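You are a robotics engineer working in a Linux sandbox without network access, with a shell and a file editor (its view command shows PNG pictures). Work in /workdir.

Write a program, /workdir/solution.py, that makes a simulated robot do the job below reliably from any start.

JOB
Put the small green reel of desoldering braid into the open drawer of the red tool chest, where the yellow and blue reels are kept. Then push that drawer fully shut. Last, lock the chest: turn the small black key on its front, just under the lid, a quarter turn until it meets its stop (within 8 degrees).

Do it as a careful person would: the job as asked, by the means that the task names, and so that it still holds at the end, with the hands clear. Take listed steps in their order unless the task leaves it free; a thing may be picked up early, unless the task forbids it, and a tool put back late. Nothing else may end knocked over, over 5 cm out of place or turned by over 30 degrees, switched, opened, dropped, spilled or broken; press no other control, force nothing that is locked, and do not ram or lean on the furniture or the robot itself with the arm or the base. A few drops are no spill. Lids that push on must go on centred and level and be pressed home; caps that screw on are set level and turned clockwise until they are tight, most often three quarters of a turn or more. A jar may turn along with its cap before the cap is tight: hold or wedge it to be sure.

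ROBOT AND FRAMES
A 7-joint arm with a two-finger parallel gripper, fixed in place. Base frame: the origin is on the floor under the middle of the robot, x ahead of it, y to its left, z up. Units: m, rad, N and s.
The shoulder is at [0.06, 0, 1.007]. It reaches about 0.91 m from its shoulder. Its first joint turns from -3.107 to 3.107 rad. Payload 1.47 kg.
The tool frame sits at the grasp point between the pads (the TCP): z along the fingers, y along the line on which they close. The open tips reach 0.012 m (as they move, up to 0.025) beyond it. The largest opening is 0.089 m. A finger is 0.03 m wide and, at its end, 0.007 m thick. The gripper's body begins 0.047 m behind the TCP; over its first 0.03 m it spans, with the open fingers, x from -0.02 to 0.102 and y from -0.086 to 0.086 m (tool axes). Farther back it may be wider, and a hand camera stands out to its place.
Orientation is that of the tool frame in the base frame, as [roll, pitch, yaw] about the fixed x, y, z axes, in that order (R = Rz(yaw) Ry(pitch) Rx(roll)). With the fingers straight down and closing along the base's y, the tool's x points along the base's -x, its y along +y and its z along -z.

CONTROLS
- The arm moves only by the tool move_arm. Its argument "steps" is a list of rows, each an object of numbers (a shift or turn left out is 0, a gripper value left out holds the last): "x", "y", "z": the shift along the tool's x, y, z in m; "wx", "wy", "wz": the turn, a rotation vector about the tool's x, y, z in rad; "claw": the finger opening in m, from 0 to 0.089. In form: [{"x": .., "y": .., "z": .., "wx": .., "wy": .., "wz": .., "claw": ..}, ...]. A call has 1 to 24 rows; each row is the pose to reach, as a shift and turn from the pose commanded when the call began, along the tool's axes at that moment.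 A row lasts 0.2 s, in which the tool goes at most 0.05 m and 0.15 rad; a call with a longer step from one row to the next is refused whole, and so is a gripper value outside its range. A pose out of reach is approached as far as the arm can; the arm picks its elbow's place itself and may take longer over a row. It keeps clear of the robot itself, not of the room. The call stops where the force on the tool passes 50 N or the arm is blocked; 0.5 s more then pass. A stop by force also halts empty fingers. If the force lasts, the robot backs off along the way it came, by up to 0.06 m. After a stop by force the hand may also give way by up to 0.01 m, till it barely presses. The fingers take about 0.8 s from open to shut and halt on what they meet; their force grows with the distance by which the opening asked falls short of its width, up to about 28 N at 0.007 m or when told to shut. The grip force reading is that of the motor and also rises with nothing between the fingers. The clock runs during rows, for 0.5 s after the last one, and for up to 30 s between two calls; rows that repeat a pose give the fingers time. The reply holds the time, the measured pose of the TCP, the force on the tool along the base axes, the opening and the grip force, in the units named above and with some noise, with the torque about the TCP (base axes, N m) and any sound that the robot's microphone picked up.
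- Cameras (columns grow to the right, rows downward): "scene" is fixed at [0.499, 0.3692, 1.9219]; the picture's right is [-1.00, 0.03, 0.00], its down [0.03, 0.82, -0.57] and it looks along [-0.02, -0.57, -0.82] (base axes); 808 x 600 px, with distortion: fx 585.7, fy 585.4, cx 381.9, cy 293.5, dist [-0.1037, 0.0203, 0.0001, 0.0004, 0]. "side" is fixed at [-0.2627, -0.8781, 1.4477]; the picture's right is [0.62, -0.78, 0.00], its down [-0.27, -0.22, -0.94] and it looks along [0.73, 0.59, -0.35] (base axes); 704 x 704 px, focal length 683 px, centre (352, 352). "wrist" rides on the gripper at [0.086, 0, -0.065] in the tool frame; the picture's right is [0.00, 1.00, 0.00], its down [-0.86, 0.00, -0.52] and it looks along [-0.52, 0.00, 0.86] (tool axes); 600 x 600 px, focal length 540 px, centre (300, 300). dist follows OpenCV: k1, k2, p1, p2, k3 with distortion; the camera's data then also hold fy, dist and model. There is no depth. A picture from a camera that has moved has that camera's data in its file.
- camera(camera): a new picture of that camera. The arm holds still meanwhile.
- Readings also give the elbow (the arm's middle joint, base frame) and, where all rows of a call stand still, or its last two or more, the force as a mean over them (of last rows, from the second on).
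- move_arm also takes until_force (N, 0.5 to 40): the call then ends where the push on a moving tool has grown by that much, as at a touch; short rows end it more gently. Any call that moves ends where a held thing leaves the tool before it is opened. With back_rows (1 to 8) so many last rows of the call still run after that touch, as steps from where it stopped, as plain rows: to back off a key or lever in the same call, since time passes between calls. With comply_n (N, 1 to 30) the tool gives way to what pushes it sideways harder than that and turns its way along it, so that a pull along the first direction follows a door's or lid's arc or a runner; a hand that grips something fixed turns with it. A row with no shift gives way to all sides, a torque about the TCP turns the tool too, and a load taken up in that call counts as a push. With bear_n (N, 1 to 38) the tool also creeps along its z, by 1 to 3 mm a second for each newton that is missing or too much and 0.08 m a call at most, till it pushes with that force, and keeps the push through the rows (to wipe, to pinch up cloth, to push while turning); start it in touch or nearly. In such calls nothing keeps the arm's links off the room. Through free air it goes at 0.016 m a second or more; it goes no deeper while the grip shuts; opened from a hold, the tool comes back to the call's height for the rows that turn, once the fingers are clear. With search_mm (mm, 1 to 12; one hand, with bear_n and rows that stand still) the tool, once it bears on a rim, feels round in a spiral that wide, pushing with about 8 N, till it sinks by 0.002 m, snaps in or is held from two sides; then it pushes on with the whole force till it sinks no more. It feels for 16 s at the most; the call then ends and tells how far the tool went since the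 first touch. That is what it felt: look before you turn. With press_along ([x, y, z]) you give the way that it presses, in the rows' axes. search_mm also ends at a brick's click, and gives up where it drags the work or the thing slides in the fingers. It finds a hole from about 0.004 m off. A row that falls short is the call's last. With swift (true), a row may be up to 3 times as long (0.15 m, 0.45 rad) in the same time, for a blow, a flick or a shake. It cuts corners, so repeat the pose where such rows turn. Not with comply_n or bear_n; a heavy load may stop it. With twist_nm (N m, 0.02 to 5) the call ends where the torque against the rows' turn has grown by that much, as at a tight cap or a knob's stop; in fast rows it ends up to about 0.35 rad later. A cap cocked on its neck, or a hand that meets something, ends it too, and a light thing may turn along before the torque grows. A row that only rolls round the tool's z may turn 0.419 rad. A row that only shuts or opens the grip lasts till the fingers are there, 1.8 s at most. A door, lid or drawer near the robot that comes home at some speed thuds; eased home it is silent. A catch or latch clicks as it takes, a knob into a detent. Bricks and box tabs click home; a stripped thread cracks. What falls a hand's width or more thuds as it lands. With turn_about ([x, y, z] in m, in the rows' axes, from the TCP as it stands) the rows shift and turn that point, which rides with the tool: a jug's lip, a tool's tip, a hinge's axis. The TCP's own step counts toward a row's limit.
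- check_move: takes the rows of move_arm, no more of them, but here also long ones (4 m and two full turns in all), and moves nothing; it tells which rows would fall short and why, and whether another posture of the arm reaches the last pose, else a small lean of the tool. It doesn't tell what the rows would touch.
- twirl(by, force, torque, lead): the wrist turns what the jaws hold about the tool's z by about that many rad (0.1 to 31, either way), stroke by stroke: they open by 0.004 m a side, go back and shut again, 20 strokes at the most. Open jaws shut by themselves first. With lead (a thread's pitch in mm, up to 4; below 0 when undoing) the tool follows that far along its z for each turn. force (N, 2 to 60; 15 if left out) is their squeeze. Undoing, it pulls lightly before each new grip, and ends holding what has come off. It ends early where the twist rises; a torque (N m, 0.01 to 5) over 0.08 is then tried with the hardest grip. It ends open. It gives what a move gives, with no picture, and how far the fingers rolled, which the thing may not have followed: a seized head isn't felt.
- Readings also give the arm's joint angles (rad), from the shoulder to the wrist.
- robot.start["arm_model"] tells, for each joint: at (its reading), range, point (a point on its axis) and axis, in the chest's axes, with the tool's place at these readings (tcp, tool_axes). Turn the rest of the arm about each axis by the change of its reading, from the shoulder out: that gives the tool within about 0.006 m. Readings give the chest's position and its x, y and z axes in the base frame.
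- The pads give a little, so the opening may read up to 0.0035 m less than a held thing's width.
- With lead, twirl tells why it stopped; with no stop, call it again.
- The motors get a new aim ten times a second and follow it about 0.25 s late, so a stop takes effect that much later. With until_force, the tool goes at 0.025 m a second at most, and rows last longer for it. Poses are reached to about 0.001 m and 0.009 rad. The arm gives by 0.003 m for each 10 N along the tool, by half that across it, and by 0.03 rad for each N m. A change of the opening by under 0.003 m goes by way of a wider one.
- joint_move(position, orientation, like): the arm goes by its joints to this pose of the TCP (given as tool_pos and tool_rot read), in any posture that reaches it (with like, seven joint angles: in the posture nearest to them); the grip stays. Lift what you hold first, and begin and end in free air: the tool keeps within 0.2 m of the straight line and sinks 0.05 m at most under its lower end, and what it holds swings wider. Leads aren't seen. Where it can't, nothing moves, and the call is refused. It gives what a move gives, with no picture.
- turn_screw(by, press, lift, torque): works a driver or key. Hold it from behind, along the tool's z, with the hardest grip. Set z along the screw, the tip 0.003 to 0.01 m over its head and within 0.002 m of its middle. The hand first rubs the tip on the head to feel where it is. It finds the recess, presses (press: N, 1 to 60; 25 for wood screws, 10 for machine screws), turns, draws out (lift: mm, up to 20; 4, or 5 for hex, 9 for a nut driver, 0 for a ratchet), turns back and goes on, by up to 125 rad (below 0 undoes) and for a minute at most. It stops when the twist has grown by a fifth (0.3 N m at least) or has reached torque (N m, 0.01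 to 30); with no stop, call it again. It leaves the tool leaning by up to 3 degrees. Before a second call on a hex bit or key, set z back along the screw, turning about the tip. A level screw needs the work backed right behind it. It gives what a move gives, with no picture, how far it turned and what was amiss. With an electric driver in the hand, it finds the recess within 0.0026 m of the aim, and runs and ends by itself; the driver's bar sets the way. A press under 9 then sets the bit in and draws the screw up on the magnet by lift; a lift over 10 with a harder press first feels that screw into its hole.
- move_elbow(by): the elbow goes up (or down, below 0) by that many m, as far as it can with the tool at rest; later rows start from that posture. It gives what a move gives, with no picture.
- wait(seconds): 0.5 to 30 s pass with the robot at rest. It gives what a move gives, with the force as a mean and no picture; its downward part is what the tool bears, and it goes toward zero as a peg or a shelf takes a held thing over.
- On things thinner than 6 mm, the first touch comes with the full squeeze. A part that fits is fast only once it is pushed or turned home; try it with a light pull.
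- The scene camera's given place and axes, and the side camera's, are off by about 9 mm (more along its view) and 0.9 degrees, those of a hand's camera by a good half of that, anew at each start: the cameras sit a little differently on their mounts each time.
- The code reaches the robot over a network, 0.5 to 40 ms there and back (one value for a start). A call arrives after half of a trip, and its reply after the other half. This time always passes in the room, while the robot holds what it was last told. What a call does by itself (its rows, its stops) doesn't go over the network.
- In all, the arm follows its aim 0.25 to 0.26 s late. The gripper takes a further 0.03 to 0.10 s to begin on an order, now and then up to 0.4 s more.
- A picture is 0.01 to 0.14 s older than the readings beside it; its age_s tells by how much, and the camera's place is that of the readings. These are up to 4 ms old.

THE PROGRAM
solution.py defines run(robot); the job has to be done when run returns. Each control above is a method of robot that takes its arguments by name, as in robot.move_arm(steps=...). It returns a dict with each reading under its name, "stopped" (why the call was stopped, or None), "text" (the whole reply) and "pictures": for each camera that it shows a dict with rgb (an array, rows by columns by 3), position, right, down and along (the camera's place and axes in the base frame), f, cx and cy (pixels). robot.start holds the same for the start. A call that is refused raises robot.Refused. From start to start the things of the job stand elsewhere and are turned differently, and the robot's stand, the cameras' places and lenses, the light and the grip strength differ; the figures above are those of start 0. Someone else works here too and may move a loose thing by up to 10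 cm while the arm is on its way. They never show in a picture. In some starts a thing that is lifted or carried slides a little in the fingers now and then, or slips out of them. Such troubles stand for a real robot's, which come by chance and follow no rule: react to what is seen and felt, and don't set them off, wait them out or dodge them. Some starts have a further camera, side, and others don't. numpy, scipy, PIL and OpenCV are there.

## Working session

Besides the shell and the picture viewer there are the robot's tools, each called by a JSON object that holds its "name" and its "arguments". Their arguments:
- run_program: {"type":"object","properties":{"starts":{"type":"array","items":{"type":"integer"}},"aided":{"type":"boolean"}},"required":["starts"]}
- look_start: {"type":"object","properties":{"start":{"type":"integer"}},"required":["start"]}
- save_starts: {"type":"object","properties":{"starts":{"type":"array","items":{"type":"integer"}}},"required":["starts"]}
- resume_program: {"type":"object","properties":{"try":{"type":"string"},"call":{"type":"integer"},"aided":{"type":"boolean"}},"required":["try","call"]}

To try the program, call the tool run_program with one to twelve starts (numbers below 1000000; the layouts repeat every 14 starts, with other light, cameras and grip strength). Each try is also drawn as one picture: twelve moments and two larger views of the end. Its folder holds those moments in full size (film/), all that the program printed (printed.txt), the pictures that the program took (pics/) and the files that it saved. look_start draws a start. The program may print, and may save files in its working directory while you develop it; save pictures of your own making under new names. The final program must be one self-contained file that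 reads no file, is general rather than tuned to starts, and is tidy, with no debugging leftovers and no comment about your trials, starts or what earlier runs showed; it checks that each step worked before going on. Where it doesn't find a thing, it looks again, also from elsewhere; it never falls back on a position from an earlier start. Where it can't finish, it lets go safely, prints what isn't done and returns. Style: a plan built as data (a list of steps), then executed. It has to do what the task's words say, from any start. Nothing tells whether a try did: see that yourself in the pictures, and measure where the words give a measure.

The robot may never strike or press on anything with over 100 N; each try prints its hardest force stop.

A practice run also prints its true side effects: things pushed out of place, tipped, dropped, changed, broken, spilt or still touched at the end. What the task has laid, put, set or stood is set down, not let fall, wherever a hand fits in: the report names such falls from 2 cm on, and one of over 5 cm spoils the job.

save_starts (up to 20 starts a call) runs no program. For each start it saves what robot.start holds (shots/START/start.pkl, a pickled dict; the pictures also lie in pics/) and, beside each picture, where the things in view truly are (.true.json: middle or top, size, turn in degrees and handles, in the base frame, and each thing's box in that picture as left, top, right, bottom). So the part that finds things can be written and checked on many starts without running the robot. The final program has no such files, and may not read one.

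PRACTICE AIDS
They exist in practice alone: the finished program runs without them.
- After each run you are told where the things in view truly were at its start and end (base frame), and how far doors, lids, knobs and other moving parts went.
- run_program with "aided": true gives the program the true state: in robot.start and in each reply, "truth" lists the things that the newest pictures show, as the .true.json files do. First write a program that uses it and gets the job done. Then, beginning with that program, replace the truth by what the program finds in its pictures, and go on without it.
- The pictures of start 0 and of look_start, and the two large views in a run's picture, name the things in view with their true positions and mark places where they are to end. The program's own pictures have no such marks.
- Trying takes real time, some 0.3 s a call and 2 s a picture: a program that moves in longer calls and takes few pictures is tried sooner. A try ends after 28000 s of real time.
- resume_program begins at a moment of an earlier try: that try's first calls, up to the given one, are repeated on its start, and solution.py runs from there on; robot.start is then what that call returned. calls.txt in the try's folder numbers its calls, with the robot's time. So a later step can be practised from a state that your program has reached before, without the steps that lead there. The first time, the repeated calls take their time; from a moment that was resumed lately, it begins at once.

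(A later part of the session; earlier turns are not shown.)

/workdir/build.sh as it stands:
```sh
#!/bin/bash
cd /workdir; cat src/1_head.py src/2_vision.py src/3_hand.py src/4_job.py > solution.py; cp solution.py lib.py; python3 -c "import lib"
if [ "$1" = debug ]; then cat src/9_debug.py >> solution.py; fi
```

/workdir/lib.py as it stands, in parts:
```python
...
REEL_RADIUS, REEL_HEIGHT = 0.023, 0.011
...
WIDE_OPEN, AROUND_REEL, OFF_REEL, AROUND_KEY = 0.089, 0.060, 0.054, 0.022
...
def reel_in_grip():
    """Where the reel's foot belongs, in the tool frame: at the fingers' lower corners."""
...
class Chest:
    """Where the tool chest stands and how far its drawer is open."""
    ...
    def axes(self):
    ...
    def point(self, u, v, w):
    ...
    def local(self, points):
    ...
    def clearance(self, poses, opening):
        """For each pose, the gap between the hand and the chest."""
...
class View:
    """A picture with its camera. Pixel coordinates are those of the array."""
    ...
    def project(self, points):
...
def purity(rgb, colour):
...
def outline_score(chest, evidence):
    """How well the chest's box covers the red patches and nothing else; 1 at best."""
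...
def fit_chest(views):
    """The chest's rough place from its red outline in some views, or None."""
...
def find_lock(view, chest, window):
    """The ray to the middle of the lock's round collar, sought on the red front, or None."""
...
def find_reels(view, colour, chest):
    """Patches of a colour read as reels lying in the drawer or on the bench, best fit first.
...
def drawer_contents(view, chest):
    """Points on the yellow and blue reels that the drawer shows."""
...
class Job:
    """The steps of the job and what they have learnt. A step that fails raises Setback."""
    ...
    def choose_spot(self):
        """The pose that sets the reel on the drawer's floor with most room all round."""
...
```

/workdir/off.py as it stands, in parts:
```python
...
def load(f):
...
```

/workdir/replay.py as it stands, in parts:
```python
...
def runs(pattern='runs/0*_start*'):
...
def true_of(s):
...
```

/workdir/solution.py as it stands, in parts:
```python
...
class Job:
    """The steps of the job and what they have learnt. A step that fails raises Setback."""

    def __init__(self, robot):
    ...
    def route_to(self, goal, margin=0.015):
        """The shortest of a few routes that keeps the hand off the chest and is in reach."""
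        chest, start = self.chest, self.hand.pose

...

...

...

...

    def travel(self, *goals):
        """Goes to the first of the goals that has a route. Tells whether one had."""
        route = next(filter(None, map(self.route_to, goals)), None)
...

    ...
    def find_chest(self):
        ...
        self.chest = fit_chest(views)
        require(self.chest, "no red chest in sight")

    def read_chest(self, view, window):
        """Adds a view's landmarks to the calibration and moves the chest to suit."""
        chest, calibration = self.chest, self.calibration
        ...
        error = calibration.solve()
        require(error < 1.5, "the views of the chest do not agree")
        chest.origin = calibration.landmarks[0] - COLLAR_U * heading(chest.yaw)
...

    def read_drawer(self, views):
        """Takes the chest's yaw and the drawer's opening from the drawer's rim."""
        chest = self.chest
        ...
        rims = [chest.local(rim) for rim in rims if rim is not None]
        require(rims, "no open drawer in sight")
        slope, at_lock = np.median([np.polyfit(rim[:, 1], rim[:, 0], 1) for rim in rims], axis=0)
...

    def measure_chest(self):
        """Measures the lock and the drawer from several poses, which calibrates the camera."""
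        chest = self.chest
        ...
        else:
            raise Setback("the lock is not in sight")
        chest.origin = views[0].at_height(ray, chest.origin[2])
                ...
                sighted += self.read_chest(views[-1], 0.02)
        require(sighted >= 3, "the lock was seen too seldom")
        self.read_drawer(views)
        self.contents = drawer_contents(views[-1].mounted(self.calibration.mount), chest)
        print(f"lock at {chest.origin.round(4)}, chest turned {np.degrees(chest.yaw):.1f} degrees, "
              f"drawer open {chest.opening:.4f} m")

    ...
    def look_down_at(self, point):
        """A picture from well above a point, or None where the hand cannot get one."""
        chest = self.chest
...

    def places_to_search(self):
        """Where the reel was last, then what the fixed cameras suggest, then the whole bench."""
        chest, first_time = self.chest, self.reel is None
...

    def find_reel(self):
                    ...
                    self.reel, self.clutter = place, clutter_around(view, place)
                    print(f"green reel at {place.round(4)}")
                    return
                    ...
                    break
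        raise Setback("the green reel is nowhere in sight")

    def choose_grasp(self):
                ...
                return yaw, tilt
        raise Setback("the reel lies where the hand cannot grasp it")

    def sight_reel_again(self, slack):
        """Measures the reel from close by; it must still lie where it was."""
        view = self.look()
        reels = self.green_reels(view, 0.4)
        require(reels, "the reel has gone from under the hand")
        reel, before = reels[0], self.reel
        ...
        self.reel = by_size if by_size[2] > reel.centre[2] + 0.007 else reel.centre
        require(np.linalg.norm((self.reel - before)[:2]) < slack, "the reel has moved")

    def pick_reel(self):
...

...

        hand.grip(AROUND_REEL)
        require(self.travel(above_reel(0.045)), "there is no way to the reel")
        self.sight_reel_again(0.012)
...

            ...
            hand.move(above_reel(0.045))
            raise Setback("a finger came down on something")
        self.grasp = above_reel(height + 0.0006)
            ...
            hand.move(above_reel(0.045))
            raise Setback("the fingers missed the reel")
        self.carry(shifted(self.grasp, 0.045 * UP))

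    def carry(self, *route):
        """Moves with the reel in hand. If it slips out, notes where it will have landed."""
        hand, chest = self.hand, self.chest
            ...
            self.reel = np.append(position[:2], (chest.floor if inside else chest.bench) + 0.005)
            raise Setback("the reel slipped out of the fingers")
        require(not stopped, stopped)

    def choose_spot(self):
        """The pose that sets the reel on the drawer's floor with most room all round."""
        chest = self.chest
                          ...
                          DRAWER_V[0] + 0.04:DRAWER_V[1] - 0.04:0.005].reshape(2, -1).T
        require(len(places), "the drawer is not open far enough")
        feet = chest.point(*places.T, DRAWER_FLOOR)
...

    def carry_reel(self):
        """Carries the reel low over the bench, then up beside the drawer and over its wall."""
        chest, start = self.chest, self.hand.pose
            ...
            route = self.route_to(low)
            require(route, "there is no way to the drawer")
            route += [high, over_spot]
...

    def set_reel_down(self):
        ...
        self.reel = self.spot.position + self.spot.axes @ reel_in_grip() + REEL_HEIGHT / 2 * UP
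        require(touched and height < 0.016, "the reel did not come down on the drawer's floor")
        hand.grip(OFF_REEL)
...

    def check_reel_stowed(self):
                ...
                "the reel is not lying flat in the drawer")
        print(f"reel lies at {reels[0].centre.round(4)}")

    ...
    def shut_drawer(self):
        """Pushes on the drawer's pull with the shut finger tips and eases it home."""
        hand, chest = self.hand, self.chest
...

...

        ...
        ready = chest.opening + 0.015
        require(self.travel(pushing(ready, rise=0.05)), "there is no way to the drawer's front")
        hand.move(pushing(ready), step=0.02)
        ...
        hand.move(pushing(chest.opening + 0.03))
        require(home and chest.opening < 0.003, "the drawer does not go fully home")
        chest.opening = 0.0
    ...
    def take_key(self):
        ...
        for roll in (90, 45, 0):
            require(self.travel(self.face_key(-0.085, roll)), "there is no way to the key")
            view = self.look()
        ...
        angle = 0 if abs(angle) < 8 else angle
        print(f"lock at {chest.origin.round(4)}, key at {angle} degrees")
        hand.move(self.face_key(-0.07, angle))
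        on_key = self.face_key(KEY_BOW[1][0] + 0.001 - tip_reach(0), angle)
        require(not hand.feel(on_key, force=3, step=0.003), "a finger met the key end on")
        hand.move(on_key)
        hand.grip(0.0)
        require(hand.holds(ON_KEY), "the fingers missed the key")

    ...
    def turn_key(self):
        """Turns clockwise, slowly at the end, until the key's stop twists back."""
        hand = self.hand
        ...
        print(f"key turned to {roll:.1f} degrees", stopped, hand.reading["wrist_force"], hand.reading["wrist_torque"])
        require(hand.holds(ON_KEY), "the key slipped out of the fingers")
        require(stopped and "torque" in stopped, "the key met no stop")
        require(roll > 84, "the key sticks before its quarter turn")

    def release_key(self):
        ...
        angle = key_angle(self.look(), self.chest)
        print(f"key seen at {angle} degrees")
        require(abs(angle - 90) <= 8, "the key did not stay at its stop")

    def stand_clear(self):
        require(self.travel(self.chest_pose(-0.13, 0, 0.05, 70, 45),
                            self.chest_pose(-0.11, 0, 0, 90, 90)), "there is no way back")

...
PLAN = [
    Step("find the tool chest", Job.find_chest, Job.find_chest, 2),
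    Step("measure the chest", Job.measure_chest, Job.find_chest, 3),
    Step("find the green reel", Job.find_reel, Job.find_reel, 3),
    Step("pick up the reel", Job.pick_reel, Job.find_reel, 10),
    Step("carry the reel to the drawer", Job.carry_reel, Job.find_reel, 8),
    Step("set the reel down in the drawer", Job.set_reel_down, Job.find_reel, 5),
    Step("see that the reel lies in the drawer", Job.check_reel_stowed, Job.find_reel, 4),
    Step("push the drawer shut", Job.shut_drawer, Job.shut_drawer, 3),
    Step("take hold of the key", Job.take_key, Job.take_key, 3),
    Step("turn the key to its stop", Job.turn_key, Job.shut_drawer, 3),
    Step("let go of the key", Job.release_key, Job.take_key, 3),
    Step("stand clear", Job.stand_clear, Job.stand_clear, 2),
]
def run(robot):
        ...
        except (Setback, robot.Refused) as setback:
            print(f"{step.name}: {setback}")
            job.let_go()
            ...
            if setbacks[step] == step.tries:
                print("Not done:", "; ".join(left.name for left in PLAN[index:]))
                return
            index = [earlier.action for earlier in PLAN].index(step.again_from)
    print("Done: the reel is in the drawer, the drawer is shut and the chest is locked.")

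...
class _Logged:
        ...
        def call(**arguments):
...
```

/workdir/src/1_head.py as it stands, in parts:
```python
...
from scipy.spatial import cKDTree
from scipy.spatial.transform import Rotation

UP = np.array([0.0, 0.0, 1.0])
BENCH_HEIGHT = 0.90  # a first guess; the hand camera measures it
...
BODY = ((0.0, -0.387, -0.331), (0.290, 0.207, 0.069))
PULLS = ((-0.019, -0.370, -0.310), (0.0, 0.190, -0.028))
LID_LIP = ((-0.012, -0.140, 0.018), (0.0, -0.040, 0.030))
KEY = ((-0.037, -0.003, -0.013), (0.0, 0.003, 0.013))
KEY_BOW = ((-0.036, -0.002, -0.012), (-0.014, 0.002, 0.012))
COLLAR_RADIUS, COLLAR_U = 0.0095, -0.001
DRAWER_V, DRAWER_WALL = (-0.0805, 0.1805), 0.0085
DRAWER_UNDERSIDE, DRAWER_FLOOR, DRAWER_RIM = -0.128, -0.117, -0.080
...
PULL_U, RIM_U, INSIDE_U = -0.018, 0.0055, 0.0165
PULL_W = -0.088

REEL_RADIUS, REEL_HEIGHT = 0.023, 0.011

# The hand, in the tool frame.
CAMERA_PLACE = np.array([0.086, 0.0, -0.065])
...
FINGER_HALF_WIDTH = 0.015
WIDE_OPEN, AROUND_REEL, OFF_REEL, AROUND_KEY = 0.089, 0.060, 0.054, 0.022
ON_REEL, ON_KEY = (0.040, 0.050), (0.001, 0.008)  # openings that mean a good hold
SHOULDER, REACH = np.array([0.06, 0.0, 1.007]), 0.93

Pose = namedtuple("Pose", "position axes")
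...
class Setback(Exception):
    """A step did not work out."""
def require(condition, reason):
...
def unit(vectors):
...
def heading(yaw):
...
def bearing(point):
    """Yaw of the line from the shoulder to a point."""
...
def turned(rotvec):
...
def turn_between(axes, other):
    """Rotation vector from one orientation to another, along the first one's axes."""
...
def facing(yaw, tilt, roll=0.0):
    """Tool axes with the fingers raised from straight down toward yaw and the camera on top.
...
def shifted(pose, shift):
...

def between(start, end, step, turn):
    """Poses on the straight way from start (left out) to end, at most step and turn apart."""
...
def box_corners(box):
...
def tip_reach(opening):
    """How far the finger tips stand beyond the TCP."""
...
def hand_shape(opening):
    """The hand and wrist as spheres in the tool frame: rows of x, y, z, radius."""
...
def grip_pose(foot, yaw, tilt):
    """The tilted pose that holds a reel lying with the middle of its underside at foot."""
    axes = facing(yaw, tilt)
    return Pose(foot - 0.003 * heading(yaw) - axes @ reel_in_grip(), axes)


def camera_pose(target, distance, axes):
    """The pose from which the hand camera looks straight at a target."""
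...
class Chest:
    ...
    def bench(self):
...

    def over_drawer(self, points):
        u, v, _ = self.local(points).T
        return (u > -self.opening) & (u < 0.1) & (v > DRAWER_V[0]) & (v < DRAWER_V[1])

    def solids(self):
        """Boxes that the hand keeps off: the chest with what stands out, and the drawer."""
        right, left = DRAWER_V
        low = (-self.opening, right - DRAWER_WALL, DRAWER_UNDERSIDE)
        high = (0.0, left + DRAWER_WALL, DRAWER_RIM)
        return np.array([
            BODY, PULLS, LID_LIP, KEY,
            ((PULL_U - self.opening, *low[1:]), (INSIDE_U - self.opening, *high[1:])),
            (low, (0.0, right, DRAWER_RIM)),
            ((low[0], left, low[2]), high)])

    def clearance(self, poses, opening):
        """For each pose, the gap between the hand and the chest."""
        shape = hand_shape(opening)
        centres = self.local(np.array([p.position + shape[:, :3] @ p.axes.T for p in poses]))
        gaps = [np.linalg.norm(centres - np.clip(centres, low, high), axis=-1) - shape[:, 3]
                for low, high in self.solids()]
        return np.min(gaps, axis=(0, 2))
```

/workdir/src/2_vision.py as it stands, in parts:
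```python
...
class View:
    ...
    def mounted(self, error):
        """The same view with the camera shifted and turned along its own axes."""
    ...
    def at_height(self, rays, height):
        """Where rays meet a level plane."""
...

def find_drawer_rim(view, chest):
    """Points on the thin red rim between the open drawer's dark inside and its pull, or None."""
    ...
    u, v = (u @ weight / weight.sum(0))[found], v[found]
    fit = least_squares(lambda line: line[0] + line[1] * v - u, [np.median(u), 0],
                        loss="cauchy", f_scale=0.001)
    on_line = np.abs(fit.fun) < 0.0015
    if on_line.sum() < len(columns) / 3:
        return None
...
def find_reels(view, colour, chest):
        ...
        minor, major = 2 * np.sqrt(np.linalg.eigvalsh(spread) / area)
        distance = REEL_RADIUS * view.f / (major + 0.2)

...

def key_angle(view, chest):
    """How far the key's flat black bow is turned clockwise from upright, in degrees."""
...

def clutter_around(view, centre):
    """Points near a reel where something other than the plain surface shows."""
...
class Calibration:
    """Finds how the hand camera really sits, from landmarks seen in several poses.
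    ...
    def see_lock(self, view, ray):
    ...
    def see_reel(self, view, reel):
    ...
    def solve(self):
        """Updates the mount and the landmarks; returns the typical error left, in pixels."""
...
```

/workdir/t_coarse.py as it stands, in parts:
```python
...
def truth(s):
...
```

```bash
cd /workdir && cat > t6.py <<'EOF'
from replay import *
np.set_printoptions(precision=3,suppress=True)
d='runs/008_start6/pics/'; tc,_=truth(6)
c=fit_chest([View(load(d+'000_scene.png'))]); print('coarse',tc.local(c.origin),np.degrees(c.yaw-tc.yaw))
for f in ('005','008','011'):
    v=View(load(d+f+'_wrist.png'))
    print(f,[find_lock(v,Chest(c.point(du,0,0),c.yaw),.11) is not None for du in (-.12,-.09,-.06,-.03,0,.03,.06)])
V=[View(load(d+f+'_wrist.png')) for f in ('016','019','021')]
for name,VV in (('wrist',V),('+scene',V+[View(load(d+'000_scene.png'))]),('+side',V+[View(load(d+'000_scene.png')),View(load(d+'000_side.png'))])):
    c=fit_chest(VV); ev=[e for e in map(chest_evidence,VV) if e]
    print(name,len(ev),tc.local(c.origin),np.degrees(c.yaw-tc.yaw),outline_score(c,ev),outline_score(tc,ev))
class R: start={'pictures':{}}
j=Job(R); j.chest=tc
v=View(load(d+'005_wrist.png')); j.contents=drawer_contents(v,tc)
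for j.tilt in (30,38,46,54):
    try:
        p=j.choose_spot(); print(j.tilt,tc.local(p.position+p.axes@reel_in_grip()),tc.axes.T@p.axes[:,1],tc.clearance([p],OFF_REEL))
    except Setback as e: print(j.tilt,e)
EOF
python3 t6.py
```

```text
coarse [ 0.041 -0.001  0.   ] -1.533182168410599
005 [True, False, True, True, False, False, False]
008 [True, False, True, True, False, False, False]
011 [True, True, True, True, False, False, False]
wrist 1 [0.114 0.033 0.   ] 15.989497178079981 0.9248873873873873 0.8060810810810811
+scene 2 [0.092 0.046 0.   ] -5.66830747786515 0.8897027235568902 0.8450158491825158
+side 3 [0.031 0.019 0.   ] -3.032701620263341 0.8767945631867003 0.8591506558925254
30 [-0.086 -0.025 -0.117] [-0.259 -0.966  0.   ] [0.01]
38 [-0.092 -0.016 -0.117] [ 0. -1.  0.] [0.01]
46 [-0.082 -0.015 -0.117] [ 0. -1.  0.] [0.007]
54 the drawer has no room for the reel
```

```bash
cd /workdir && cat > t_col.py <<'EOF'
from replay import *
np.set_printoptions(precision=2,suppress=True)
for d,s,P in runs():
    tc,tr=true_of(s); out=[]
    for w,f in P:
        if 'sight_reel' in w or 'look_down' in w:
            v=View(load(f)); r=find_reels(v,'green',tc)
            if r and r[0].misfit<.25:
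                px=v.project(r[0].centre); rad=REEL_RADIUS*v.f/r[0].distance
                yy,xx=np.mgrid[:600,:600]; dd=np.hypot(xx-px[0],yy-px[1])/rad; p=purity(v.rgb,'green')
                ring=(dd>.8)&(dd<.9)
                out.append((np.percentile(p[ring],10),np.percentile(p[dd>1.3],99),np.median(v.rgb.max(-1)[ring]),r[0].misfit))
    if out: o=np.array(out); print(s,'reel min %.2f  background max %.2f brightness %.0f..%.0f misfit %.2f'%(o[:,0].min(),o[:,1].max(),o[:,2].min(),o[:,2].max(),o[:,3].max()))
# wrist cameras of all saved starts: colour cast and brightness
o=[]
for s in range(60):
    v=View(pickle.load(open(f'shots/{s}/start.pkl','rb'))['pictures']['wrist']); o.append((np.percentile(purity(v.rgb,'green'),98),np.median(v.rgb)))
o=np.array(o); print(np.sort(o[:,0])[-6:],np.sort(o[:,1])[[0,1,2,-3,-2,-1]])
EOF
python3 t_col.py
```

```text
1 reel min 0.24  background max 0.00 brightness 75..129 misfit 0.09
10 reel min 0.07  background max 0.00 brightness 63..113 misfit 0.13
11 reel min 0.00  background max 0.01 brightness 70..120 misfit 0.08
13 reel min 0.24  background max -0.00 brightness 62..112 misfit 0.06
2 reel min 0.01  background max 0.02 brightness 84..145 misfit 0.07
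3 reel min 0.12  background max 0.03 brightness 60..103 misfit 0.14
4 reel min 0.02  background max 0.01 brightness 79..109 misfit 0.06
7 reel min 0.22  background max 0.00 brightness 75..120 misfit 0.05
8 reel min 0.21  background max 0.00 brightness 72..126 misfit 0.11
9 reel min 0.21  background max 0.02 brightness 70..112 misfit 0.09
[0.   0.   0.   0.   0.01 0.01] [ 65.64  67.33  70.6  122.25 125.29 127.79]
```

```bash
cd /workdir && python3 - <<'EOF'
import re
def sub(path, old, new):
    s=open(path).read(); assert s.count(old)==1,(path,old,s.count(old)); open(path,'w').write(s.replace(old,new))
h='src/1_head.py'
sub(h,"from scipy.spatial.transform import Rotation\n","from scipy.spatial.transform import Rotation\nfrom scipy.stats import siegelslopes\n")
sub(h,"COLLAR_RADIUS, COLLAR_U = 0.0095, -0.001","COLLAR_RADIUS, COLLAR_U = 0.0095, -0.003")
sub(h,"REEL_RADIUS, REEL_HEIGHT = 0.023, 0.011\n","REEL_RADIUS, REEL_HEIGHT = 0.023, 0.011\nREEL_COLOUR_RADIUS = 0.0219  # of the patch that it shows, whose rim is in shade\n")
sub(h,"np.array([0.06, 0.0, 1.007]), 0.93","np.array([0.06, 0.0, 1.007]), 0.97")
sub(h,'''def between(start''','''def drawn_back(pose, distance):
    return shifted(pose, -distance * pose.axes[:, 2])


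def between(start''')
sub(h,'''    return Pose(foot - 0.003 * heading(yaw) - axes @ reel_in_grip(), axes)
''','''    centring = 0.0002 * (tilt - 45) * heading(yaw)  # leaves as much pad before the reel as behind
    return Pose(foot + centring - axes @ reel_in_grip(), axes)
''')
s=open(h).read(); s=s[:s.index("    def over_drawer")]+'''    def over_drawer(self, points):
        u, v, _ = self.local(points).T
        return (u > -self.opening) & (u < 0.1) & (v > DRAWER_V[0]) & (v < DRAWER_V[1])

    def in_drawer(self, point):
        return self.over_drawer(point) and point[2] > self.floor

    def solids(self):
        """Boxes that the hand keeps off: the chest with what stands out, and the drawer.

        The box of the drawer's floor hangs low, so that the finger tips may go down to it.
        """
        right, left = DRAWER_V
        low = (-self.opening, right - DRAWER_WALL, DRAWER_UNDERSIDE)
        high = (0.0, left + DRAWER_WALL, DRAWER_RIM)
        return np.array([
            BODY, PULLS, LID_LIP, KEY,
            ((PULL_U - self.opening, *low[1:]), (INSIDE_U - self.opening, *high[1:])),
            (low, (0.0, right, DRAWER_RIM)),
            ((low[0], left, low[2]), high),
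            ((*low[:2], low[2] - 0.01), (*high[:2], low[2] - 0.005))])

    def gap(self, points):
        """How far points are from the chest."""
        points = self.local(points)
        return np.min([np.linalg.norm(points - np.clip(points, low, high), axis=-1)
                       for low, high in self.solids()], axis=0)

    def clearance(self, poses, opening):
        """For each pose, the gap between the hand and the chest."""
        shape = hand_shape(opening)
        centres = np.array([pose.position + shape[:, :3] @ pose.axes.T for pose in poses])
        return (self.gap(centres) - shape[:, 3]).min(axis=1)

    def hides(self, point, pose):
        """Whether the chest stands between a point and the hand camera."""
        eye = pose.position + pose.axes @ CAMERA_PLACE
        return self.gap(np.linspace(eye, point, 40)[:-6]).min() < 0.015


'''
open(h,'w').write(s)

v='src/2_vision.py'
sub(v,'''def find_drawer_rim(''','''def search_lock(view, chest):
    """As find_lock, for a chest whose place is known only roughly."""
    for depth in sorted(np.arange(-0.15, 0.16, 0.025), key=abs):
        ray = find_lock(view, Chest(chest.point(depth, 0, 0), chest.yaw), 0.12)
        if ray is not None:
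            return ray
    return None


def find_drawer_rim(''')
sub(v,'''    fit = least_squares(lambda line: line[0] + line[1] * v - u, [np.median(u), 0],
                        loss="cauchy", f_scale=0.001)
    on_line = np.abs(fit.fun) < 0.0015
''','''    on_line = np.abs(np.polyval(tuple(siegelslopes(u, v)), v) - u) < 0.0015
''')
sub(v,"distance = REEL_RADIUS * view.f / (major + 0.2)","distance = REEL_COLOUR_RADIUS * view.f / (major + 0.2)")
s=open(v).read(); a=s.index("def key_angle"); b=s.index("def clutter_around")
s=s[:a]+'''def key_angle(views, chest):
    """How far the key's flat black bow is turned clockwise from upright, in degrees."""
    blacks = [(view.rgb.max(-1) < 70) & (purity(view.rgb, "red") < 0.15) for view in views]

    def agreement(view, black, angle):
        corners = box_corners(KEY_BOW) @ turned([np.radians(angle), 0, 0]).T
        outline = cv2.convexHull(np.int32(view.project(chest.point(*corners.T)) * 16))
        bow = cv2.fillConvexPoly(np.zeros(black.shape, np.uint8), outline, 1, shift=4)
        around = cv2.dilate(bow, np.ones((9, 9))) > bow
        return black[bow > 0].mean() - black[around].mean() if bow.any() else 0.0

    return max(range(-44, 136, 2), key=lambda angle: sum(
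        agreement(view, black, angle) for view, black in zip(views, blacks)))


'''+s[b:]
open(v,'w').write(s)
EOF
cat > src/3_hand.py <<'EOF'
# ---------------------------------------------------------------- the hand

class Hand:
    """The robot's controls in terms of poses in the base frame."""

    MOST_ROWS, SETTLING_ROWS = 24, 2

    def __init__(self, robot):
        self.robot, self.reading = robot, robot.start

    @property
    def pose(self):
        return Pose(np.array(self.reading["tool_pos"]),
                    Rotation.from_euler("xyz", self.reading["tool_rot"]).as_matrix())

    @property
    def opening(self):
        return self.reading["grip_width"]

    def holds(self, widths):
        return widths[0] < self.opening < widths[1] and self.reading["grasp_force"] > 8

    def is_at(self, pose):
        position, axes = self.pose
        return (np.linalg.norm(pose.position - position) < 0.008
                and np.linalg.norm(turn_between(axes, pose.axes)) < 0.04)

    def rows(self, poses):
        position, axes = self.pose
        return [dict(zip(("x", "y", "z", "wx", "wy", "wz"), map(float, np.concatenate(
            [axes.T @ (pose.position - position), turn_between(axes, pose.axes)]))))
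            for pose in poses]

    def reaches(self, route):
        return "would fall short" not in self.robot.check_move(steps=self.rows(route))

    def stretches(self, route, step, turn):
        """The way through the poses of a route, cut into lists of poses that fill a call each."""
        poses = [pose for start, end in zip([self.pose, *route], route)
                 for pose in between(start, end, step, turn)]
        room = self.MOST_ROWS - self.SETTLING_ROWS
        return [poses[first:first + room] for first in range(0, len(poses), room)]

    def go(self, poses, **limits):
        """One call. Returns why it was stopped, or None."""
        rows = self.rows(poses + poses[-1:] * self.SETTLING_ROWS)
        self.reading = self.robot.move_arm(steps=rows, **limits)
        return self.reading["stopped"]

    def follow(self, route, step=0.04, turn=0.13, **limits):
        """Goes through the poses of a route. Returns why it did not get to the end, or None."""
        for poses in self.stretches(route, step, turn):
            stopped = self.go(poses, **limits)
            if stopped or not self.is_at(poses[-1]):
                return stopped or "the arm fell short"
        return None

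    def move(self, *route, **pace):
        """A move through free air."""
        stopped = self.follow(route, **pace)
        require(not stopped, stopped)

    def feel(self, goal, force, step):
        """A guarded move toward a goal. Tells whether it ended at a touch."""
        way = unit(goal.position - self.pose.position)
        for poses in self.stretches([goal], step, turn=0.13):
            stopped = self.go(poses, until_force=force)
            require(not stopped or "force" in stopped, stopped)
            # A call's limit counts only what has built up within that call.
            if stopped or -way @ self.reading["wrist_force"] > force:
                return True
            require(self.is_at(poses[-1]), "the arm fell short")
        return False

    def grip(self, opening):
        self.reading = self.robot.move_arm(steps=[{"claw": opening}])

    def roll_to(self, axes):
        """Rolls about the fingers toward some axes, the way round that suits the last joint."""
        now = self.pose
        x = now.axes.T @ axes[:, 0]
        joint = self.reading["joint angles"][-1]
        roll = (np.arctan2(x[1], x[0]) + joint + np.pi) % (2 * np.pi) - np.pi - joint
        self.move(*[Pose(now.position, now.axes @ turned([0, 0, roll * part]))
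                    for part in (1 / 3, 2 / 3, 1)])

    def picture(self, camera):
        return View(self.robot.camera(camera=camera)["pictures"][camera])


EOF
cat > src/4_job.py <<'EOF'
# ---------------------------------------------------------------- the job

class Job:
    """The steps of the job and what they have learnt. A step that fails raises Setback."""

    def __init__(self, robot):
        self.hand = Hand(robot)
        self.fixed_views = {name: View(picture) for name, picture in robot.start["pictures"].items()
                            if name != "wrist"}
        self.chest_sought = False
        self.calibration = self.chest = None
        self.contents = None  # points on the drawer's other reels
        self.reel = None      # where the green reel was last known to be
        self.clutter = None   # points of what lies around it
        self.tilt = None      # of the fingers that hold it
        self.spot = None      # the pose that sets it down in the drawer

    # -- getting about

    def calibrated(self, view):
        return view.mounted(self.calibration.mount) if self.calibration else view

    def look(self):
        return self.calibrated(self.hand.picture("wrist"))

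    def route_to(self, goal):
        """The shortest of a few routes that keeps the hand off the chest and is in reach."""
        chest, start = self.chest, self.hand.pose
        now, then = chest.clearance([start, goal], self.hand.opening)
        if then < 0.004:
            return None
        margin = min(0.015, now - 0.001, then - 0.001)

        def detours(pose):
            u, _, w = chest.local(pose.position)
            raised = shifted(pose, max(0.0, -w) * UP)
            back = min(0.0, -chest.opening - 0.07 - u) * heading(chest.yaw)
            return [[], [raised], [shifted(pose, back)], [shifted(raised, back)]]

        def length(route):
            positions = [pose.position for pose in [start] + route]
            return np.linalg.norm(np.diff(positions, axis=0), axis=1).sum() + 0.001 * len(route)

        def is_clear(route):
            poses = [pose for a, b in zip([start] + route, route)
                     for pose in between(a, b, 0.01, 0.1)]
            return chest.clearance(poses, self.hand.opening).min() >= margin

        routes = sorted((leave + arrive + [goal] for leave in detours(start)
                         for arrive in detours(goal)), key=length)
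        clear = itertools.islice(filter(is_clear, routes), 3)
        return next(filter(self.hand.reaches, clear), None)

    def travel(self, *goals):
        """Goes to the first of the goals that has a route. Tells whether one had."""
        route = next(filter(None, map(self.route_to, goals)), None)
        if route:
            self.hand.move(*route)
        return bool(route)

    def chest_pose(self, u, v, w, tilt, roll=0.0):
        return Pose(self.chest.point(u, v, w), facing(self.chest.yaw, tilt, roll))

    # -- the chest

    def look_around(self):
        """New pictures from the fixed cameras, and from the hand ahead and to both sides."""
        hand, views = self.hand, []
        for yaw in (-0.8, 0.0, 0.8):
            lookout = Pose(SHOULDER + 0.36 * heading(yaw) + 0.39 * UP, facing(yaw, 68))
            if not views:
                hand.roll_to(lookout.axes)
            if not hand.follow([lookout]):
                views.append(hand.picture("wrist"))
        return [hand.picture(name) for name in self.fixed_views] + views

    def find_chest(self):
        """Places the chest roughly: by the scene camera at first, and then by looking around."""
        again, self.chest_sought = self.chest_sought, True
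        self.chest = self.calibration = None
        self.chest = fit_chest(self.look_around() if again else [self.fixed_views["scene"]])
        require(self.chest, "no red chest in sight")
        self.hand.roll_to(facing(self.chest.yaw, 0))

    def read_chest(self, view, window):
        """Adds a view's landmarks to the calibration and moves the chest to suit."""
        chest, calibration, view = self.chest, self.calibration, self.calibrated(view)
        ray = find_lock(view, chest, window)
        if ray is None:
            return False
        calibration.see_lock(view, ray)
        for colour in ("yellow", "blue") if chest.opening else ():
            for reel in find_reels(view, colour, chest):
                if reel.misfit < 0.2 and chest.over_drawer(reel.centre):
                    calibration.see_reel(view, reel)
        require(calibration.solve() < 1.5, "the views of the chest do not agree")
        chest.origin = calibration.landmarks[0] - COLLAR_U * heading(chest.yaw)
        return True

    def read_drawer(self, views):
        """Takes the chest's yaw and the drawer's opening from the drawer's rim."""
        chest = self.chest
        rims = [find_drawer_rim(self.calibrated(view), chest) for view in views]
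        rims = [chest.local(rim) for rim in rims if rim is not None]
        require(rims, "no open drawer in sight")
        slope, at_lock = np.median([np.polyfit(rim[:, 1], rim[:, 0], 1) for rim in rims], axis=0)
        chest.yaw -= np.arctan(slope)
        chest.opening = RIM_U - at_lock / np.hypot(1, slope)

    def measure_chest(self):
        """Measures the lock and the drawer from several poses, which calibrates the camera."""
        chest = self.chest
        chest.opening = 0.2  # until it is measured, keep clear of a drawer that is far out
        for u, v in ((-0.2, 0.03), (-0.28, -0.07), (-0.24, 0.13)):
            if self.travel(self.chest_pose(u, v, 0.16, 45), self.chest_pose(u + 0.04, v, 0.18, 35)):
                views = [self.look()]
                ray = search_lock(views[0], chest)
                if ray is not None:
                    break
        else:
            raise Setback("the lock is not in sight")
        chest.origin = views[0].at_height(ray, chest.origin[2])
        self.calibration = Calibration(chest.origin)
        self.read_drawer(views)
        sighted = self.read_chest(views[0], 0.02)
        for stand in ((-0.15, 0.02, 0.06, 60, 0), (-0.15, 0.06, 0.10, 45, -55),
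                      (-0.15, -0.02, 0.10, 45, 55), (-0.13, 0.02, 0.11, 35, 0)):
            if self.travel(self.chest_pose(*stand)):
                views.append(self.look())
                sighted += self.read_chest(views[-1], 0.02)
        require(sighted >= 3, "the lock was seen too seldom")
        self.read_drawer(views)
        self.contents = drawer_contents(self.calibrated(views[-1]), chest)
        require(len(self.contents), "the open drawer holds no yellow or blue reels")
        print(f"lock at {chest.origin.round(4)}, chest turned {np.degrees(chest.yaw):.1f} degrees, "
              f"drawer open {chest.opening:.4f} m")

    # -- finding the reel

    def green_reels(self, view, misfit):
        return [reel for reel in find_reels(view, "green", self.chest)
                if reel.misfit < misfit and np.linalg.norm(reel.centre - SHOULDER) < REACH
                and reel.distance < 4 * np.linalg.norm(reel.centre - view.position)]

    def reel_is_stowed(self):
        return self.chest.in_drawer(self.reel)

    def look_down_at(self, point):
        """A picture from well above a point, or None where the hand cannot get one."""
        chest = self.chest
        if chest.in_drawer(point):
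            stands = [self.chest_pose(-0.13, 0.02, 0.06, 35), self.chest_pose(-0.15, 0.02, 0.06, 50)]
        else:
            stands = [camera_pose(point, distance, facing(yaw, tilt))
                      for yaw in (bearing(point), chest.yaw)
                      for distance, tilt in ((0.3, 30), (0.3, 45), (0.3, 60), (0.3, 80), (0.22, 80))]
            stands = [stand for stand in stands if not chest.hides(point, stand)]
        return self.look() if self.travel(*stands) else None

    def places_to_search(self):
        """Where the reel was last, then what the fixed cameras suggest, then the whole bench."""
        chest, first_time = self.chest, self.reel is None
        if not first_time:
            yield self.reel
        for name, view in self.fixed_views.items():
            view = view if first_time else self.hand.picture(name)
            yield from (reel.centre for reel in self.green_reels(view, 0.6)[:2])
        yield chest.point(-chest.opening / 2, np.mean(DRAWER_V), DRAWER_FLOOR + REEL_HEIGHT / 2)
        for u, v in ((-0.17, -0.25), (-0.17, -0.45), (-0.17, -0.65), (0.05, -0.55), (-0.17, -0.85),
                     (-0.12, -0.05), (-0.12, 0.15)):
            yield chest.point(u, v, BODY[0][2] + REEL_HEIGHT / 2)

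    def find_reel(self):
        """Looks at one place after another, and follows any green patch until it is in full view."""
        self.hand.grip(WIDE_OPEN)
        for place in self.places_to_search():
            for _ in range(3):
                view = self.look_down_at(place)
                reels = self.green_reels(view, 1.5) if view else []
                if not reels:
                    break
                centred = np.linalg.norm(reels[0].centre - place) < 0.06
                place = reels[0].centre
                if centred and reels[0].misfit < (0.6 if self.chest.in_drawer(place) else 0.3):
                    self.reel, self.clutter = place, clutter_around(view, place)
                    print(f"green reel at {place.round(4)}")
                    return
                if centred:
                    break
        raise Setback("the green reel is nowhere in sight")

    # -- moving the reel

    def choose_grasp(self):
        """Yaw and tilt of the grasp that is well in reach and leaves the fingers most room."""
        chest, foot = self.chest, self.reel - REEL_HEIGHT / 2 * UP
        options = []
        for tilt, swing in itertools.product((30, 38, 46, 54), range(-75, 76, 15)):
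            yaw = bearing(foot) + np.radians(swing)
            grasp = grip_pose(foot, yaw, tilt)
            low = shifted(grasp, HOVER_HEIGHT * UP)
            high = drawn_back(low, HOVER_BACK)
            gap = chest.clearance([high, low, grasp], AROUND_REEL).min()
            ahead, aside, _ = ((self.clutter - foot) @ turned([0, 0, yaw])).T
            in_the_way = (np.abs(ahead - 0.005) < 0.02) & (np.abs(aside) < AROUND_REEL / 2 + 0.015)
            cost = abs(swing) + 3 * (tilt - 30) + in_the_way.sum() + 10000 * max(0, 0.015 - gap)
            if gap > 0.005:
                beyond = shifted(low, 0.015 * heading(bearing(foot)))
                options.append((cost, yaw, tilt, [high, beyond, grasp]))
        for _, yaw, tilt, route in sorted(options, key=lambda option: option[0]):
            if self.hand.reaches(route):
                return yaw, tilt
        raise Setback("the reel lies where the hand cannot grasp it")

    def sight_reel_again(self, slack):
        """Measures the reel from close by; it must still lie where it was."""
        view = self.look()
        reels = self.green_reels(view, 0.4)
        require(reels, "the reel has gone from under the hand")
        reel, before = reels[0], self.reel
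        by_size = view.position + reel.distance * reel.direction
        self.reel = by_size if by_size[2] > reel.centre[2] + 0.007 else reel.centre
        require(np.linalg.norm((self.reel - before)[:2]) < slack, "the reel has moved")

    def pick_reel(self):
        hand = self.hand
        yaw, self.tilt = self.choose_grasp()

        def above_reel(height):
            return grip_pose(self.reel + (height - REEL_HEIGHT / 2) * UP, yaw, self.tilt)

        def way_out():
            return above_reel(HOVER_HEIGHT), drawn_back(above_reel(HOVER_HEIGHT), HOVER_BACK)

        hand.grip(AROUND_REEL)
        require(self.travel(way_out()[-1]), "there is no way to the reel")
        self.sight_reel_again(0.012)
        hand.move(above_reel(HOVER_HEIGHT), step=0.015)
        self.sight_reel_again(0.003)

        # The tips come forward as they shut, so they touch down first and then rise by as much.
        closing_drop = (reel_in_grip()[2] - tip_reach(AROUND_REEL)) * np.cos(np.radians(self.tilt))
        touched = hand.feel(above_reel(-closing_drop - 0.005), force=2.5, step=0.0012)
        height = hand.pose.position[2] + closing_drop - above_reel(0).position[2] if touched else 0
        require(height < 0.006, "a finger came down on something")
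        hand.move(above_reel(height + 0.0006))
        hand.grip(0.0)
        require(hand.holds(ON_REEL), "the fingers missed the reel")
        self.carry(*way_out())

    def carry(self, *route):
        """Moves with the reel in hand. If it slips out, notes where it will have landed."""
        hand, chest = self.hand, self.chest
        stopped = hand.follow(route)
        if not hand.holds(ON_REEL):
            position = hand.pose.position
            surface = chest.floor if chest.in_drawer(position) else chest.bench
            self.reel = np.append(position[:2], surface + REEL_HEIGHT / 2)
            raise Setback("the reel slipped out of the fingers")
        require(not stopped, stopped)

    def choose_spot(self):
        """The pose that sets the reel on the drawer's floor with most room all round."""
        chest = self.chest
        front = INSIDE_U - chest.opening
        places = np.mgrid[front + 0.03:-0.03:0.005,
                          DRAWER_V[0] + 0.04:DRAWER_V[1] - 0.04:0.005].reshape(2, -1).T
        require(len(places), "the drawer is not open far enough")
        feet = chest.point(*places.T, DRAWER_FLOOR)
        others = cKDTree(self.contents[:, :2])
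        beside_reel = np.minimum(others.query(feet[:, :2])[0], places[:, 0] - front) - REEL_RADIUS
        fingers = hand_shape(OFF_REEL)
        fingers = fingers[fingers[:, 2] > 0, :3]
        best = (0.005, None)
        for swing in (0, -15, 15, -30, 30):
            poses = [grip_pose(foot, chest.yaw + np.radians(swing), self.tilt) for foot in feet]
            tips = np.array([pose.position + fingers @ pose.axes.T for pose in poses])
            gaps = [chest.clearance([shifted(pose, height * UP) for pose in poses], OFF_REEL)
                    for height in (0, 0.025, 0.05)]
            room = np.min(gaps + [beside_reel, others.query(tips[..., :2])[0].min(1)], axis=0)
            best = max(best, (room.max() - abs(swing) * 1e-4, poses[room.argmax()]),
                       key=lambda scored: scored[0])
        require(best[1], "the drawer has no room for the reel as it is held")
        return best[1]

    def beside_drawer(self, height):
        """The pose that holds the reel over the bench, to the right of the open drawer."""
        foot = self.chest.point(-0.14, DRAWER_V[0] - 0.125, BODY[0][2] + height)
        return grip_pose(foot, self.chest.yaw, self.tilt)

    def carry_reel(self):
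        """Carries the reel low over the bench, then up beside the drawer and over its wall."""
        self.spot = self.choose_spot()
        over_spot = shifted(self.spot, (DRAWER_RIM - DRAWER_FLOOR + 0.01) * UP)
        low = self.beside_drawer(0.04)
        high = Pose(np.append(low.position[:2], over_spot.position[2]), over_spot.axes)
        route = self.route_to(low)
        require(route, "there is no way to the drawer")
        self.carry(*route, high, over_spot)

    def lower_reel(self, spot):
        """Lowers the reel until it touches. Returns by how much that is above the spot, or None."""
        hand = self.hand
        self.reel = spot.position + spot.axes @ reel_in_grip() + REEL_HEIGHT / 2 * UP
        touched = (hand.feel(shifted(spot, HOVER_HEIGHT * UP), force=2.5, step=0.003)
                   or hand.feel(shifted(spot, -0.008 * UP), force=2.5, step=0.0012))
        return hand.pose.position[2] - spot.position[2] if touched else None

    def set_reel_down(self):
        height = self.lower_reel(self.spot)
        require(height is not None and height < HOVER_HEIGHT,
                "the reel did not come down on the drawer's floor")
        self.hand.grip(OFF_REEL)
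        self.hand.move(shifted(self.spot, 0.05 * UP), step=0.02)

    def check_reel_stowed(self):
        self.hand.grip(AROUND_REEL)
        view = self.look_down_at(self.reel)
        reels = self.green_reels(view, 0.6) if view else []
        require(reels and self.chest.in_drawer(reels[0].centre), "the reel is not in the drawer")
        print(f"reel lies at {reels[0].centre.round(4)}")

    # -- the drawer

    def shut_drawer(self):
        """Pushes on the drawer's pull with the shut finger tips and eases it home."""
        hand, chest = self.hand, self.chest
        corner = np.array([FINGER_HALF_WIDTH, 0, tip_reach(0)])

        def pushing(opening, rise=0.0):
            # The fingers level out as they near the chest, so that the camera stays behind them.
            axes = facing(chest.yaw, np.interp(opening, [0.04, 0.15], [55, 38]))
            tip = chest.point(PULL_U - opening, np.mean(DRAWER_V), PULL_W + rise)
            return Pose(tip - axes @ corner, axes)

        hand.grip(0.0)
        ready = chest.opening + 0.015
        require(self.travel(pushing(ready, rise=0.05)), "there is no way to the drawer's front")
        hand.move(pushing(ready), step=0.02)
        for opening, force, step in ((0.04, 8, 0.005), (0.007, 8, 0.005), (-0.01, 6, 0.0008)):
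            stuck = opening < ready and hand.feel(pushing(opening), force, step)
            if stuck:
                break
        left = PULL_U - chest.local(hand.pose.position + hand.pose.axes @ corner)[0]
        print(f"drawer stops {left:.4f} m from shut")
        chest.opening = max(left, 0.0)
        hand.move(pushing(chest.opening + 0.03))
        require(stuck and left < 0.004, "the drawer does not go fully home")
        chest.opening = 0.0

    # -- the key

    def face_key(self, u, roll):
        return self.chest_pose(u, 0, 0, 90, roll)

    def key_roll(self):
        return np.degrees(turn_between(self.face_key(0, 0).axes, self.hand.pose.axes)[2])

    def take_key(self):
        """Sights the lock all through the turn, which centres the roll on it, and grips the key."""
        hand, chest = self.hand, self.chest
        hand.grip(AROUND_KEY)
        views, sighted = [], 0
        for roll in (90, 45, 0):
            require(self.travel(self.face_key(-0.085, roll)), "there is no way to the key")
            views.append(self.look())
            sighted += self.read_chest(views[-1], 0.012)
        require(sighted >= 2, "the lock is not in sight")
        angle = key_angle([self.calibrated(view) for view in views], chest)
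        angle = 0 if abs(angle) < 8 else min(angle, 90)
        print(f"lock at {chest.origin.round(4)}, key at {angle} degrees")
        hand.move(self.face_key(-0.07, angle))
        on_key = self.face_key(KEY_BOW[1][0] - tip_reach(0), angle)
        require(not hand.feel(on_key, force=3, step=0.003), "a finger met the key end on")
        hand.move(on_key)
        hand.grip(0.0)
        require(hand.holds(ON_KEY), "the fingers missed the key")

    def turn_key(self):
        """Turns clockwise, slowly at the end, until the key's stop twists back."""
        hand = self.hand
        u = self.chest.local(hand.pose.position)[0]
        if self.key_roll() < 80:
            hand.follow([self.face_key(u, 82)], turn=0.06, twist_nm=0.3)
        stopped = hand.follow([self.face_key(u, 100)], turn=0.015, twist_nm=0.2)
        print(f"key turned to {self.key_roll():.1f} degrees")
        require(hand.holds(ON_KEY), "the key slipped out of the fingers")
        require(stopped and "torque" in stopped, "the key met no stop")
        require(self.key_roll() > 86, "the key sticks before its quarter turn")

    def release_key(self):
        self.hand.grip(AROUND_KEY)
        self.hand.move(self.face_key(-0.085, self.key_roll()), step=0.02)
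        angle = key_angle([self.look()], self.chest)
        print(f"key seen at {angle} degrees")
        require(abs(angle - 90) <= 8, "the key did not stay at its stop")

    def stand_clear(self):
        require(self.travel(self.chest_pose(-0.13, 0, 0.05, 70, 45), self.face_key(-0.11, 90)),
                "there is no way back")

    # -- after a setback

    def rest_reel(self):
        """Lowers a reel that is still held onto the bench beside the drawer, or else where it is."""
        hand, spot = self.hand, self.beside_drawer(0.0)
        over_spot = self.beside_drawer(0.04)
        route = self.route_to(over_spot)
        if route:
            self.carry(*route)
            self.lower_reel(spot)
        else:
            hand.feel(shifted(hand.pose, -0.35 * UP), force=2.5, step=0.003)
            self.reel = hand.pose.position + hand.pose.axes @ reel_in_grip() + REEL_HEIGHT / 2 * UP

    def let_go(self):
        """Leaves the hand empty and a little way off whatever it was at."""
        hand, chest = self.hand, self.chest
        if not chest:
            return
        if hand.holds(ON_REEL):
            try:
                self.rest_reel()
            except Setback as setback:
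                print(f"laying the reel aside: {setback}")
        position = hand.pose.position
        low = position[2] < (chest.floor if chest.in_drawer(position) else chest.bench) + 0.04
        if hand.holds(ON_REEL) or hand.holds(ON_KEY):
            hand.grip(OFF_REEL if hand.holds(ON_REEL) else AROUND_KEY)
        if low:
            hand.follow([shifted(hand.pose, HOVER_HEIGHT * UP)], step=0.02)
        if low or chest.clearance([hand.pose], hand.opening)[0] < 0.005:
            hand.follow([drawn_back(hand.pose, HOVER_BACK)], step=0.02)


# ---------------------------------------------------------------- the plan

# After a setback the plan goes on from the step's again_from, until the step has had its tries.
Step = namedtuple("Step", "name action again_from tries needless_if", defaults=[None])

PLAN = [
    Step("find the tool chest", Job.find_chest, Job.find_chest, 3),
    Step("measure the chest", Job.measure_chest, Job.find_chest, 3),
    Step("find the green reel", Job.find_reel, Job.find_reel, 3),
    Step("pick up the reel", Job.pick_reel, Job.find_reel, 10, Job.reel_is_stowed),
    Step("carry the reel to the drawer", Job.carry_reel, Job.find_reel, 8, Job.reel_is_stowed),
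    Step("set the reel down in the drawer", Job.set_reel_down, Job.find_reel, 5, Job.reel_is_stowed),
    Step("see that the reel lies in the drawer", Job.check_reel_stowed, Job.find_reel, 4),
    Step("push the drawer shut", Job.shut_drawer, Job.shut_drawer, 3),
    Step("take hold of the key", Job.take_key, Job.take_key, 3),
    Step("turn the key to its stop", Job.turn_key, Job.shut_drawer, 3),
    Step("let go of the key", Job.release_key, Job.take_key, 3),
    Step("stand clear", Job.stand_clear, Job.stand_clear, 2),
]


def run(robot):
    job, setbacks, index = Job(robot), Counter(), 0
    while index < len(PLAN):
        step = PLAN[index]
        try:
            if not (step.needless_if and step.needless_if(job)):
                step.action(job)
            index += 1
        except (Setback, robot.Refused) as setback:
            print(f"{step.name}: {setback}")
            job.let_go()
            setbacks[step] += 1
            if setbacks[step] == step.tries:
                print("Not done:", "; ".join(left.name for left in PLAN[index:]))
                return
            index = [earlier.action for earlier in PLAN].index(step.again_from)
    print("Done: the reel is in the drawer, the drawer is shut and the chest is locked.")
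EOF
python3 - <<'EOF'
p='/workdir/src/1_head.py'; s=open(p).read()
s=s.replace("SHOULDER, REACH =","HOVER_HEIGHT, HOVER_BACK = 0.016, 0.035  # the way off a reel: up, then back along the fingers\nSHOULDER, REACH =")
open(p,'w').write(s)
EOF
./build.sh debug && python3 replay.py && python3 t6.py; awk 'length>100' solution.py
```

```text
1 [-2.   0.5 -0.2 -0.  -0.2 -1.5  0.1 -0.7  1.3] [ 0.2  6.8 -2.4 -6.8  1.9 -7.9] [ 0.6  7.2 -2.6 -5.   0.6 -6. ] 0.21
10 [-0.8 -1.4  0.1  0.6 -0.1 -0.1 -1.6 -0.7 -0.1] [ 2.5  1.4 -9.7  2.9 -8.2 -0.3] [ 2.6  1.4 -9.4  4.  -8.6  1.7] 0.23
11 [ 0.3  1.5  0.1  1.   0.   0.9  1.4 -0.5  0.7] [  1.4   3.1   1.5 -12.5   2.4  -7.5] [  1.4   3.2   1.8 -11.3   2.2  -7.6] 0.29
13 [-1.   1.   0.2  0.5  0.4 -0.2  0.2 -0.4  2.1] [ 2.   3.6  0.5  4.8  1.1 -8.1] [ 3.3  3.8 -0.1  6.3 -3.5 -1.7] 0.24
2 [ 0.5  1.1  0.2  1.8  0.2  0.7  0.8 -0.5 -1.3] [-7.   0.9 -0.7 -4.4  7.2  0.6] [-6.9  1.8  0.1 -0.3  6.5  3.8] 0.29
3 [ 1.2  0.2 -0.5  0.3 -0.   1.  -0.  -0.4  0.7] [ -2.9   2.1  -9.4 -12.1   0.5   5.8] [ -2.8   2.4  -9.7 -11.5  -0.1   7.4] 0.22
4 [-2.2  0.7  0.2 -0.6  0.2 -1.6  0.1 -0.3  3.2] [-1.5 -3.4  2.6 -1.1  1.7 -5.1] [-0.5 -3.5  2.4 -0.2 -1.7 -0.5] 0.2
7 [ 0.1 -0.1 -0.2  0.3  0.3  0.9 -0.8 -0.7  1.5] [ 6.8 -1.8  3.3 -6.1 -5.4 -8.8] [ 7.1 -1.8  2.7 -4.7 -6.9 -2.7] 0.33
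8 [-0.1 -0.3  0.3 -0.5  0.3  0.6 -1.1 -0.4  3.1] [-4.2 -1.9 -3.  -6.2  0.3 -4.7] [-3.1 -1.4 -3.3 -3.1 -3.5  1.8] 0.32
9 [-1.2 -1.  -0.4  0.5 -0.2 -1.3 -0.5 -0.5  0.2] [ 6.4  6.2 -3.8 -8.4  9.8 -0.4] [ 5.2  6.6 -3.3 -7.  13.8 -4.3] 0.27
mean [-0.5  0.2 -0.   0.4  0.1 -0.1 -0.1 -0.5  1.1] 
sd [1.1 0.9 0.3 0.7 0.2 1.  0.8 0.1 1.3]
coarse [ 0.041 -0.001  0.   ] -1.533182168410599
005 [True, True, True, True, False, False, False]
008 [True, False, True, True, True, False, False]
011 [True, True, True, True, True, False, False]
wrist 1 [0.114 0.033 0.   ] 15.989497178079981 0.9248873873873873 0.8060810810810811
+scene 2 [0.092 0.046 0.   ] -5.66830747786515 0.8897027235568902 0.8450158491825158
+side 3 [0.031 0.019 0.   ] -3.032701620263341 0.8767945631867003 0.8591506558925254
30 [-0.086 -0.025 -0.117] [-0.259 -0.966  0.   ] [0.01]
38 [-0.09  -0.016 -0.117] [ 0. -1.  0.] [0.009]
46 [-0.078 -0.015 -0.117] [ 0. -1.  0.] [0.007]
54 the drawer has no room for the reel as it is held
            stands = [self.chest_pose(-0.13, 0.02, 0.06, 35), self.chest_pose(-0.15, 0.02, 0.06, 50)]
                      for distance, tilt in ((0.3, 30), (0.3, 45), (0.3, 60), (0.3, 80), (0.22, 80))]
        """Looks at one place after another, and follows any green patch until it is in full view."""
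        """Lowers a reel that is still held onto the bench beside the drawer, or else where it is."""
    Step("set the reel down in the drawer", Job.set_reel_down, Job.find_reel, 5, Job.reel_is_stowed),
            who = [f.function for f in inspect.stack()[1:7] if f.function not in ("run", "_plain_run", "<genexpr>")]
                print(self._n, name, short, "<".join(who[:4]), reply.get("would fall short", "") if name == "check_move" else "", file=self._log, flush=True)
                print(self._n, name, short, "<".join(who[:4]), {k: reply.get(k) for k in ("clock", "tool_pos", "wrist_force", "grip_width", "grasp_force", "heard", "stopped", "joint angles") if reply.get(k) is not None}, file=self._log, flush=True)
```

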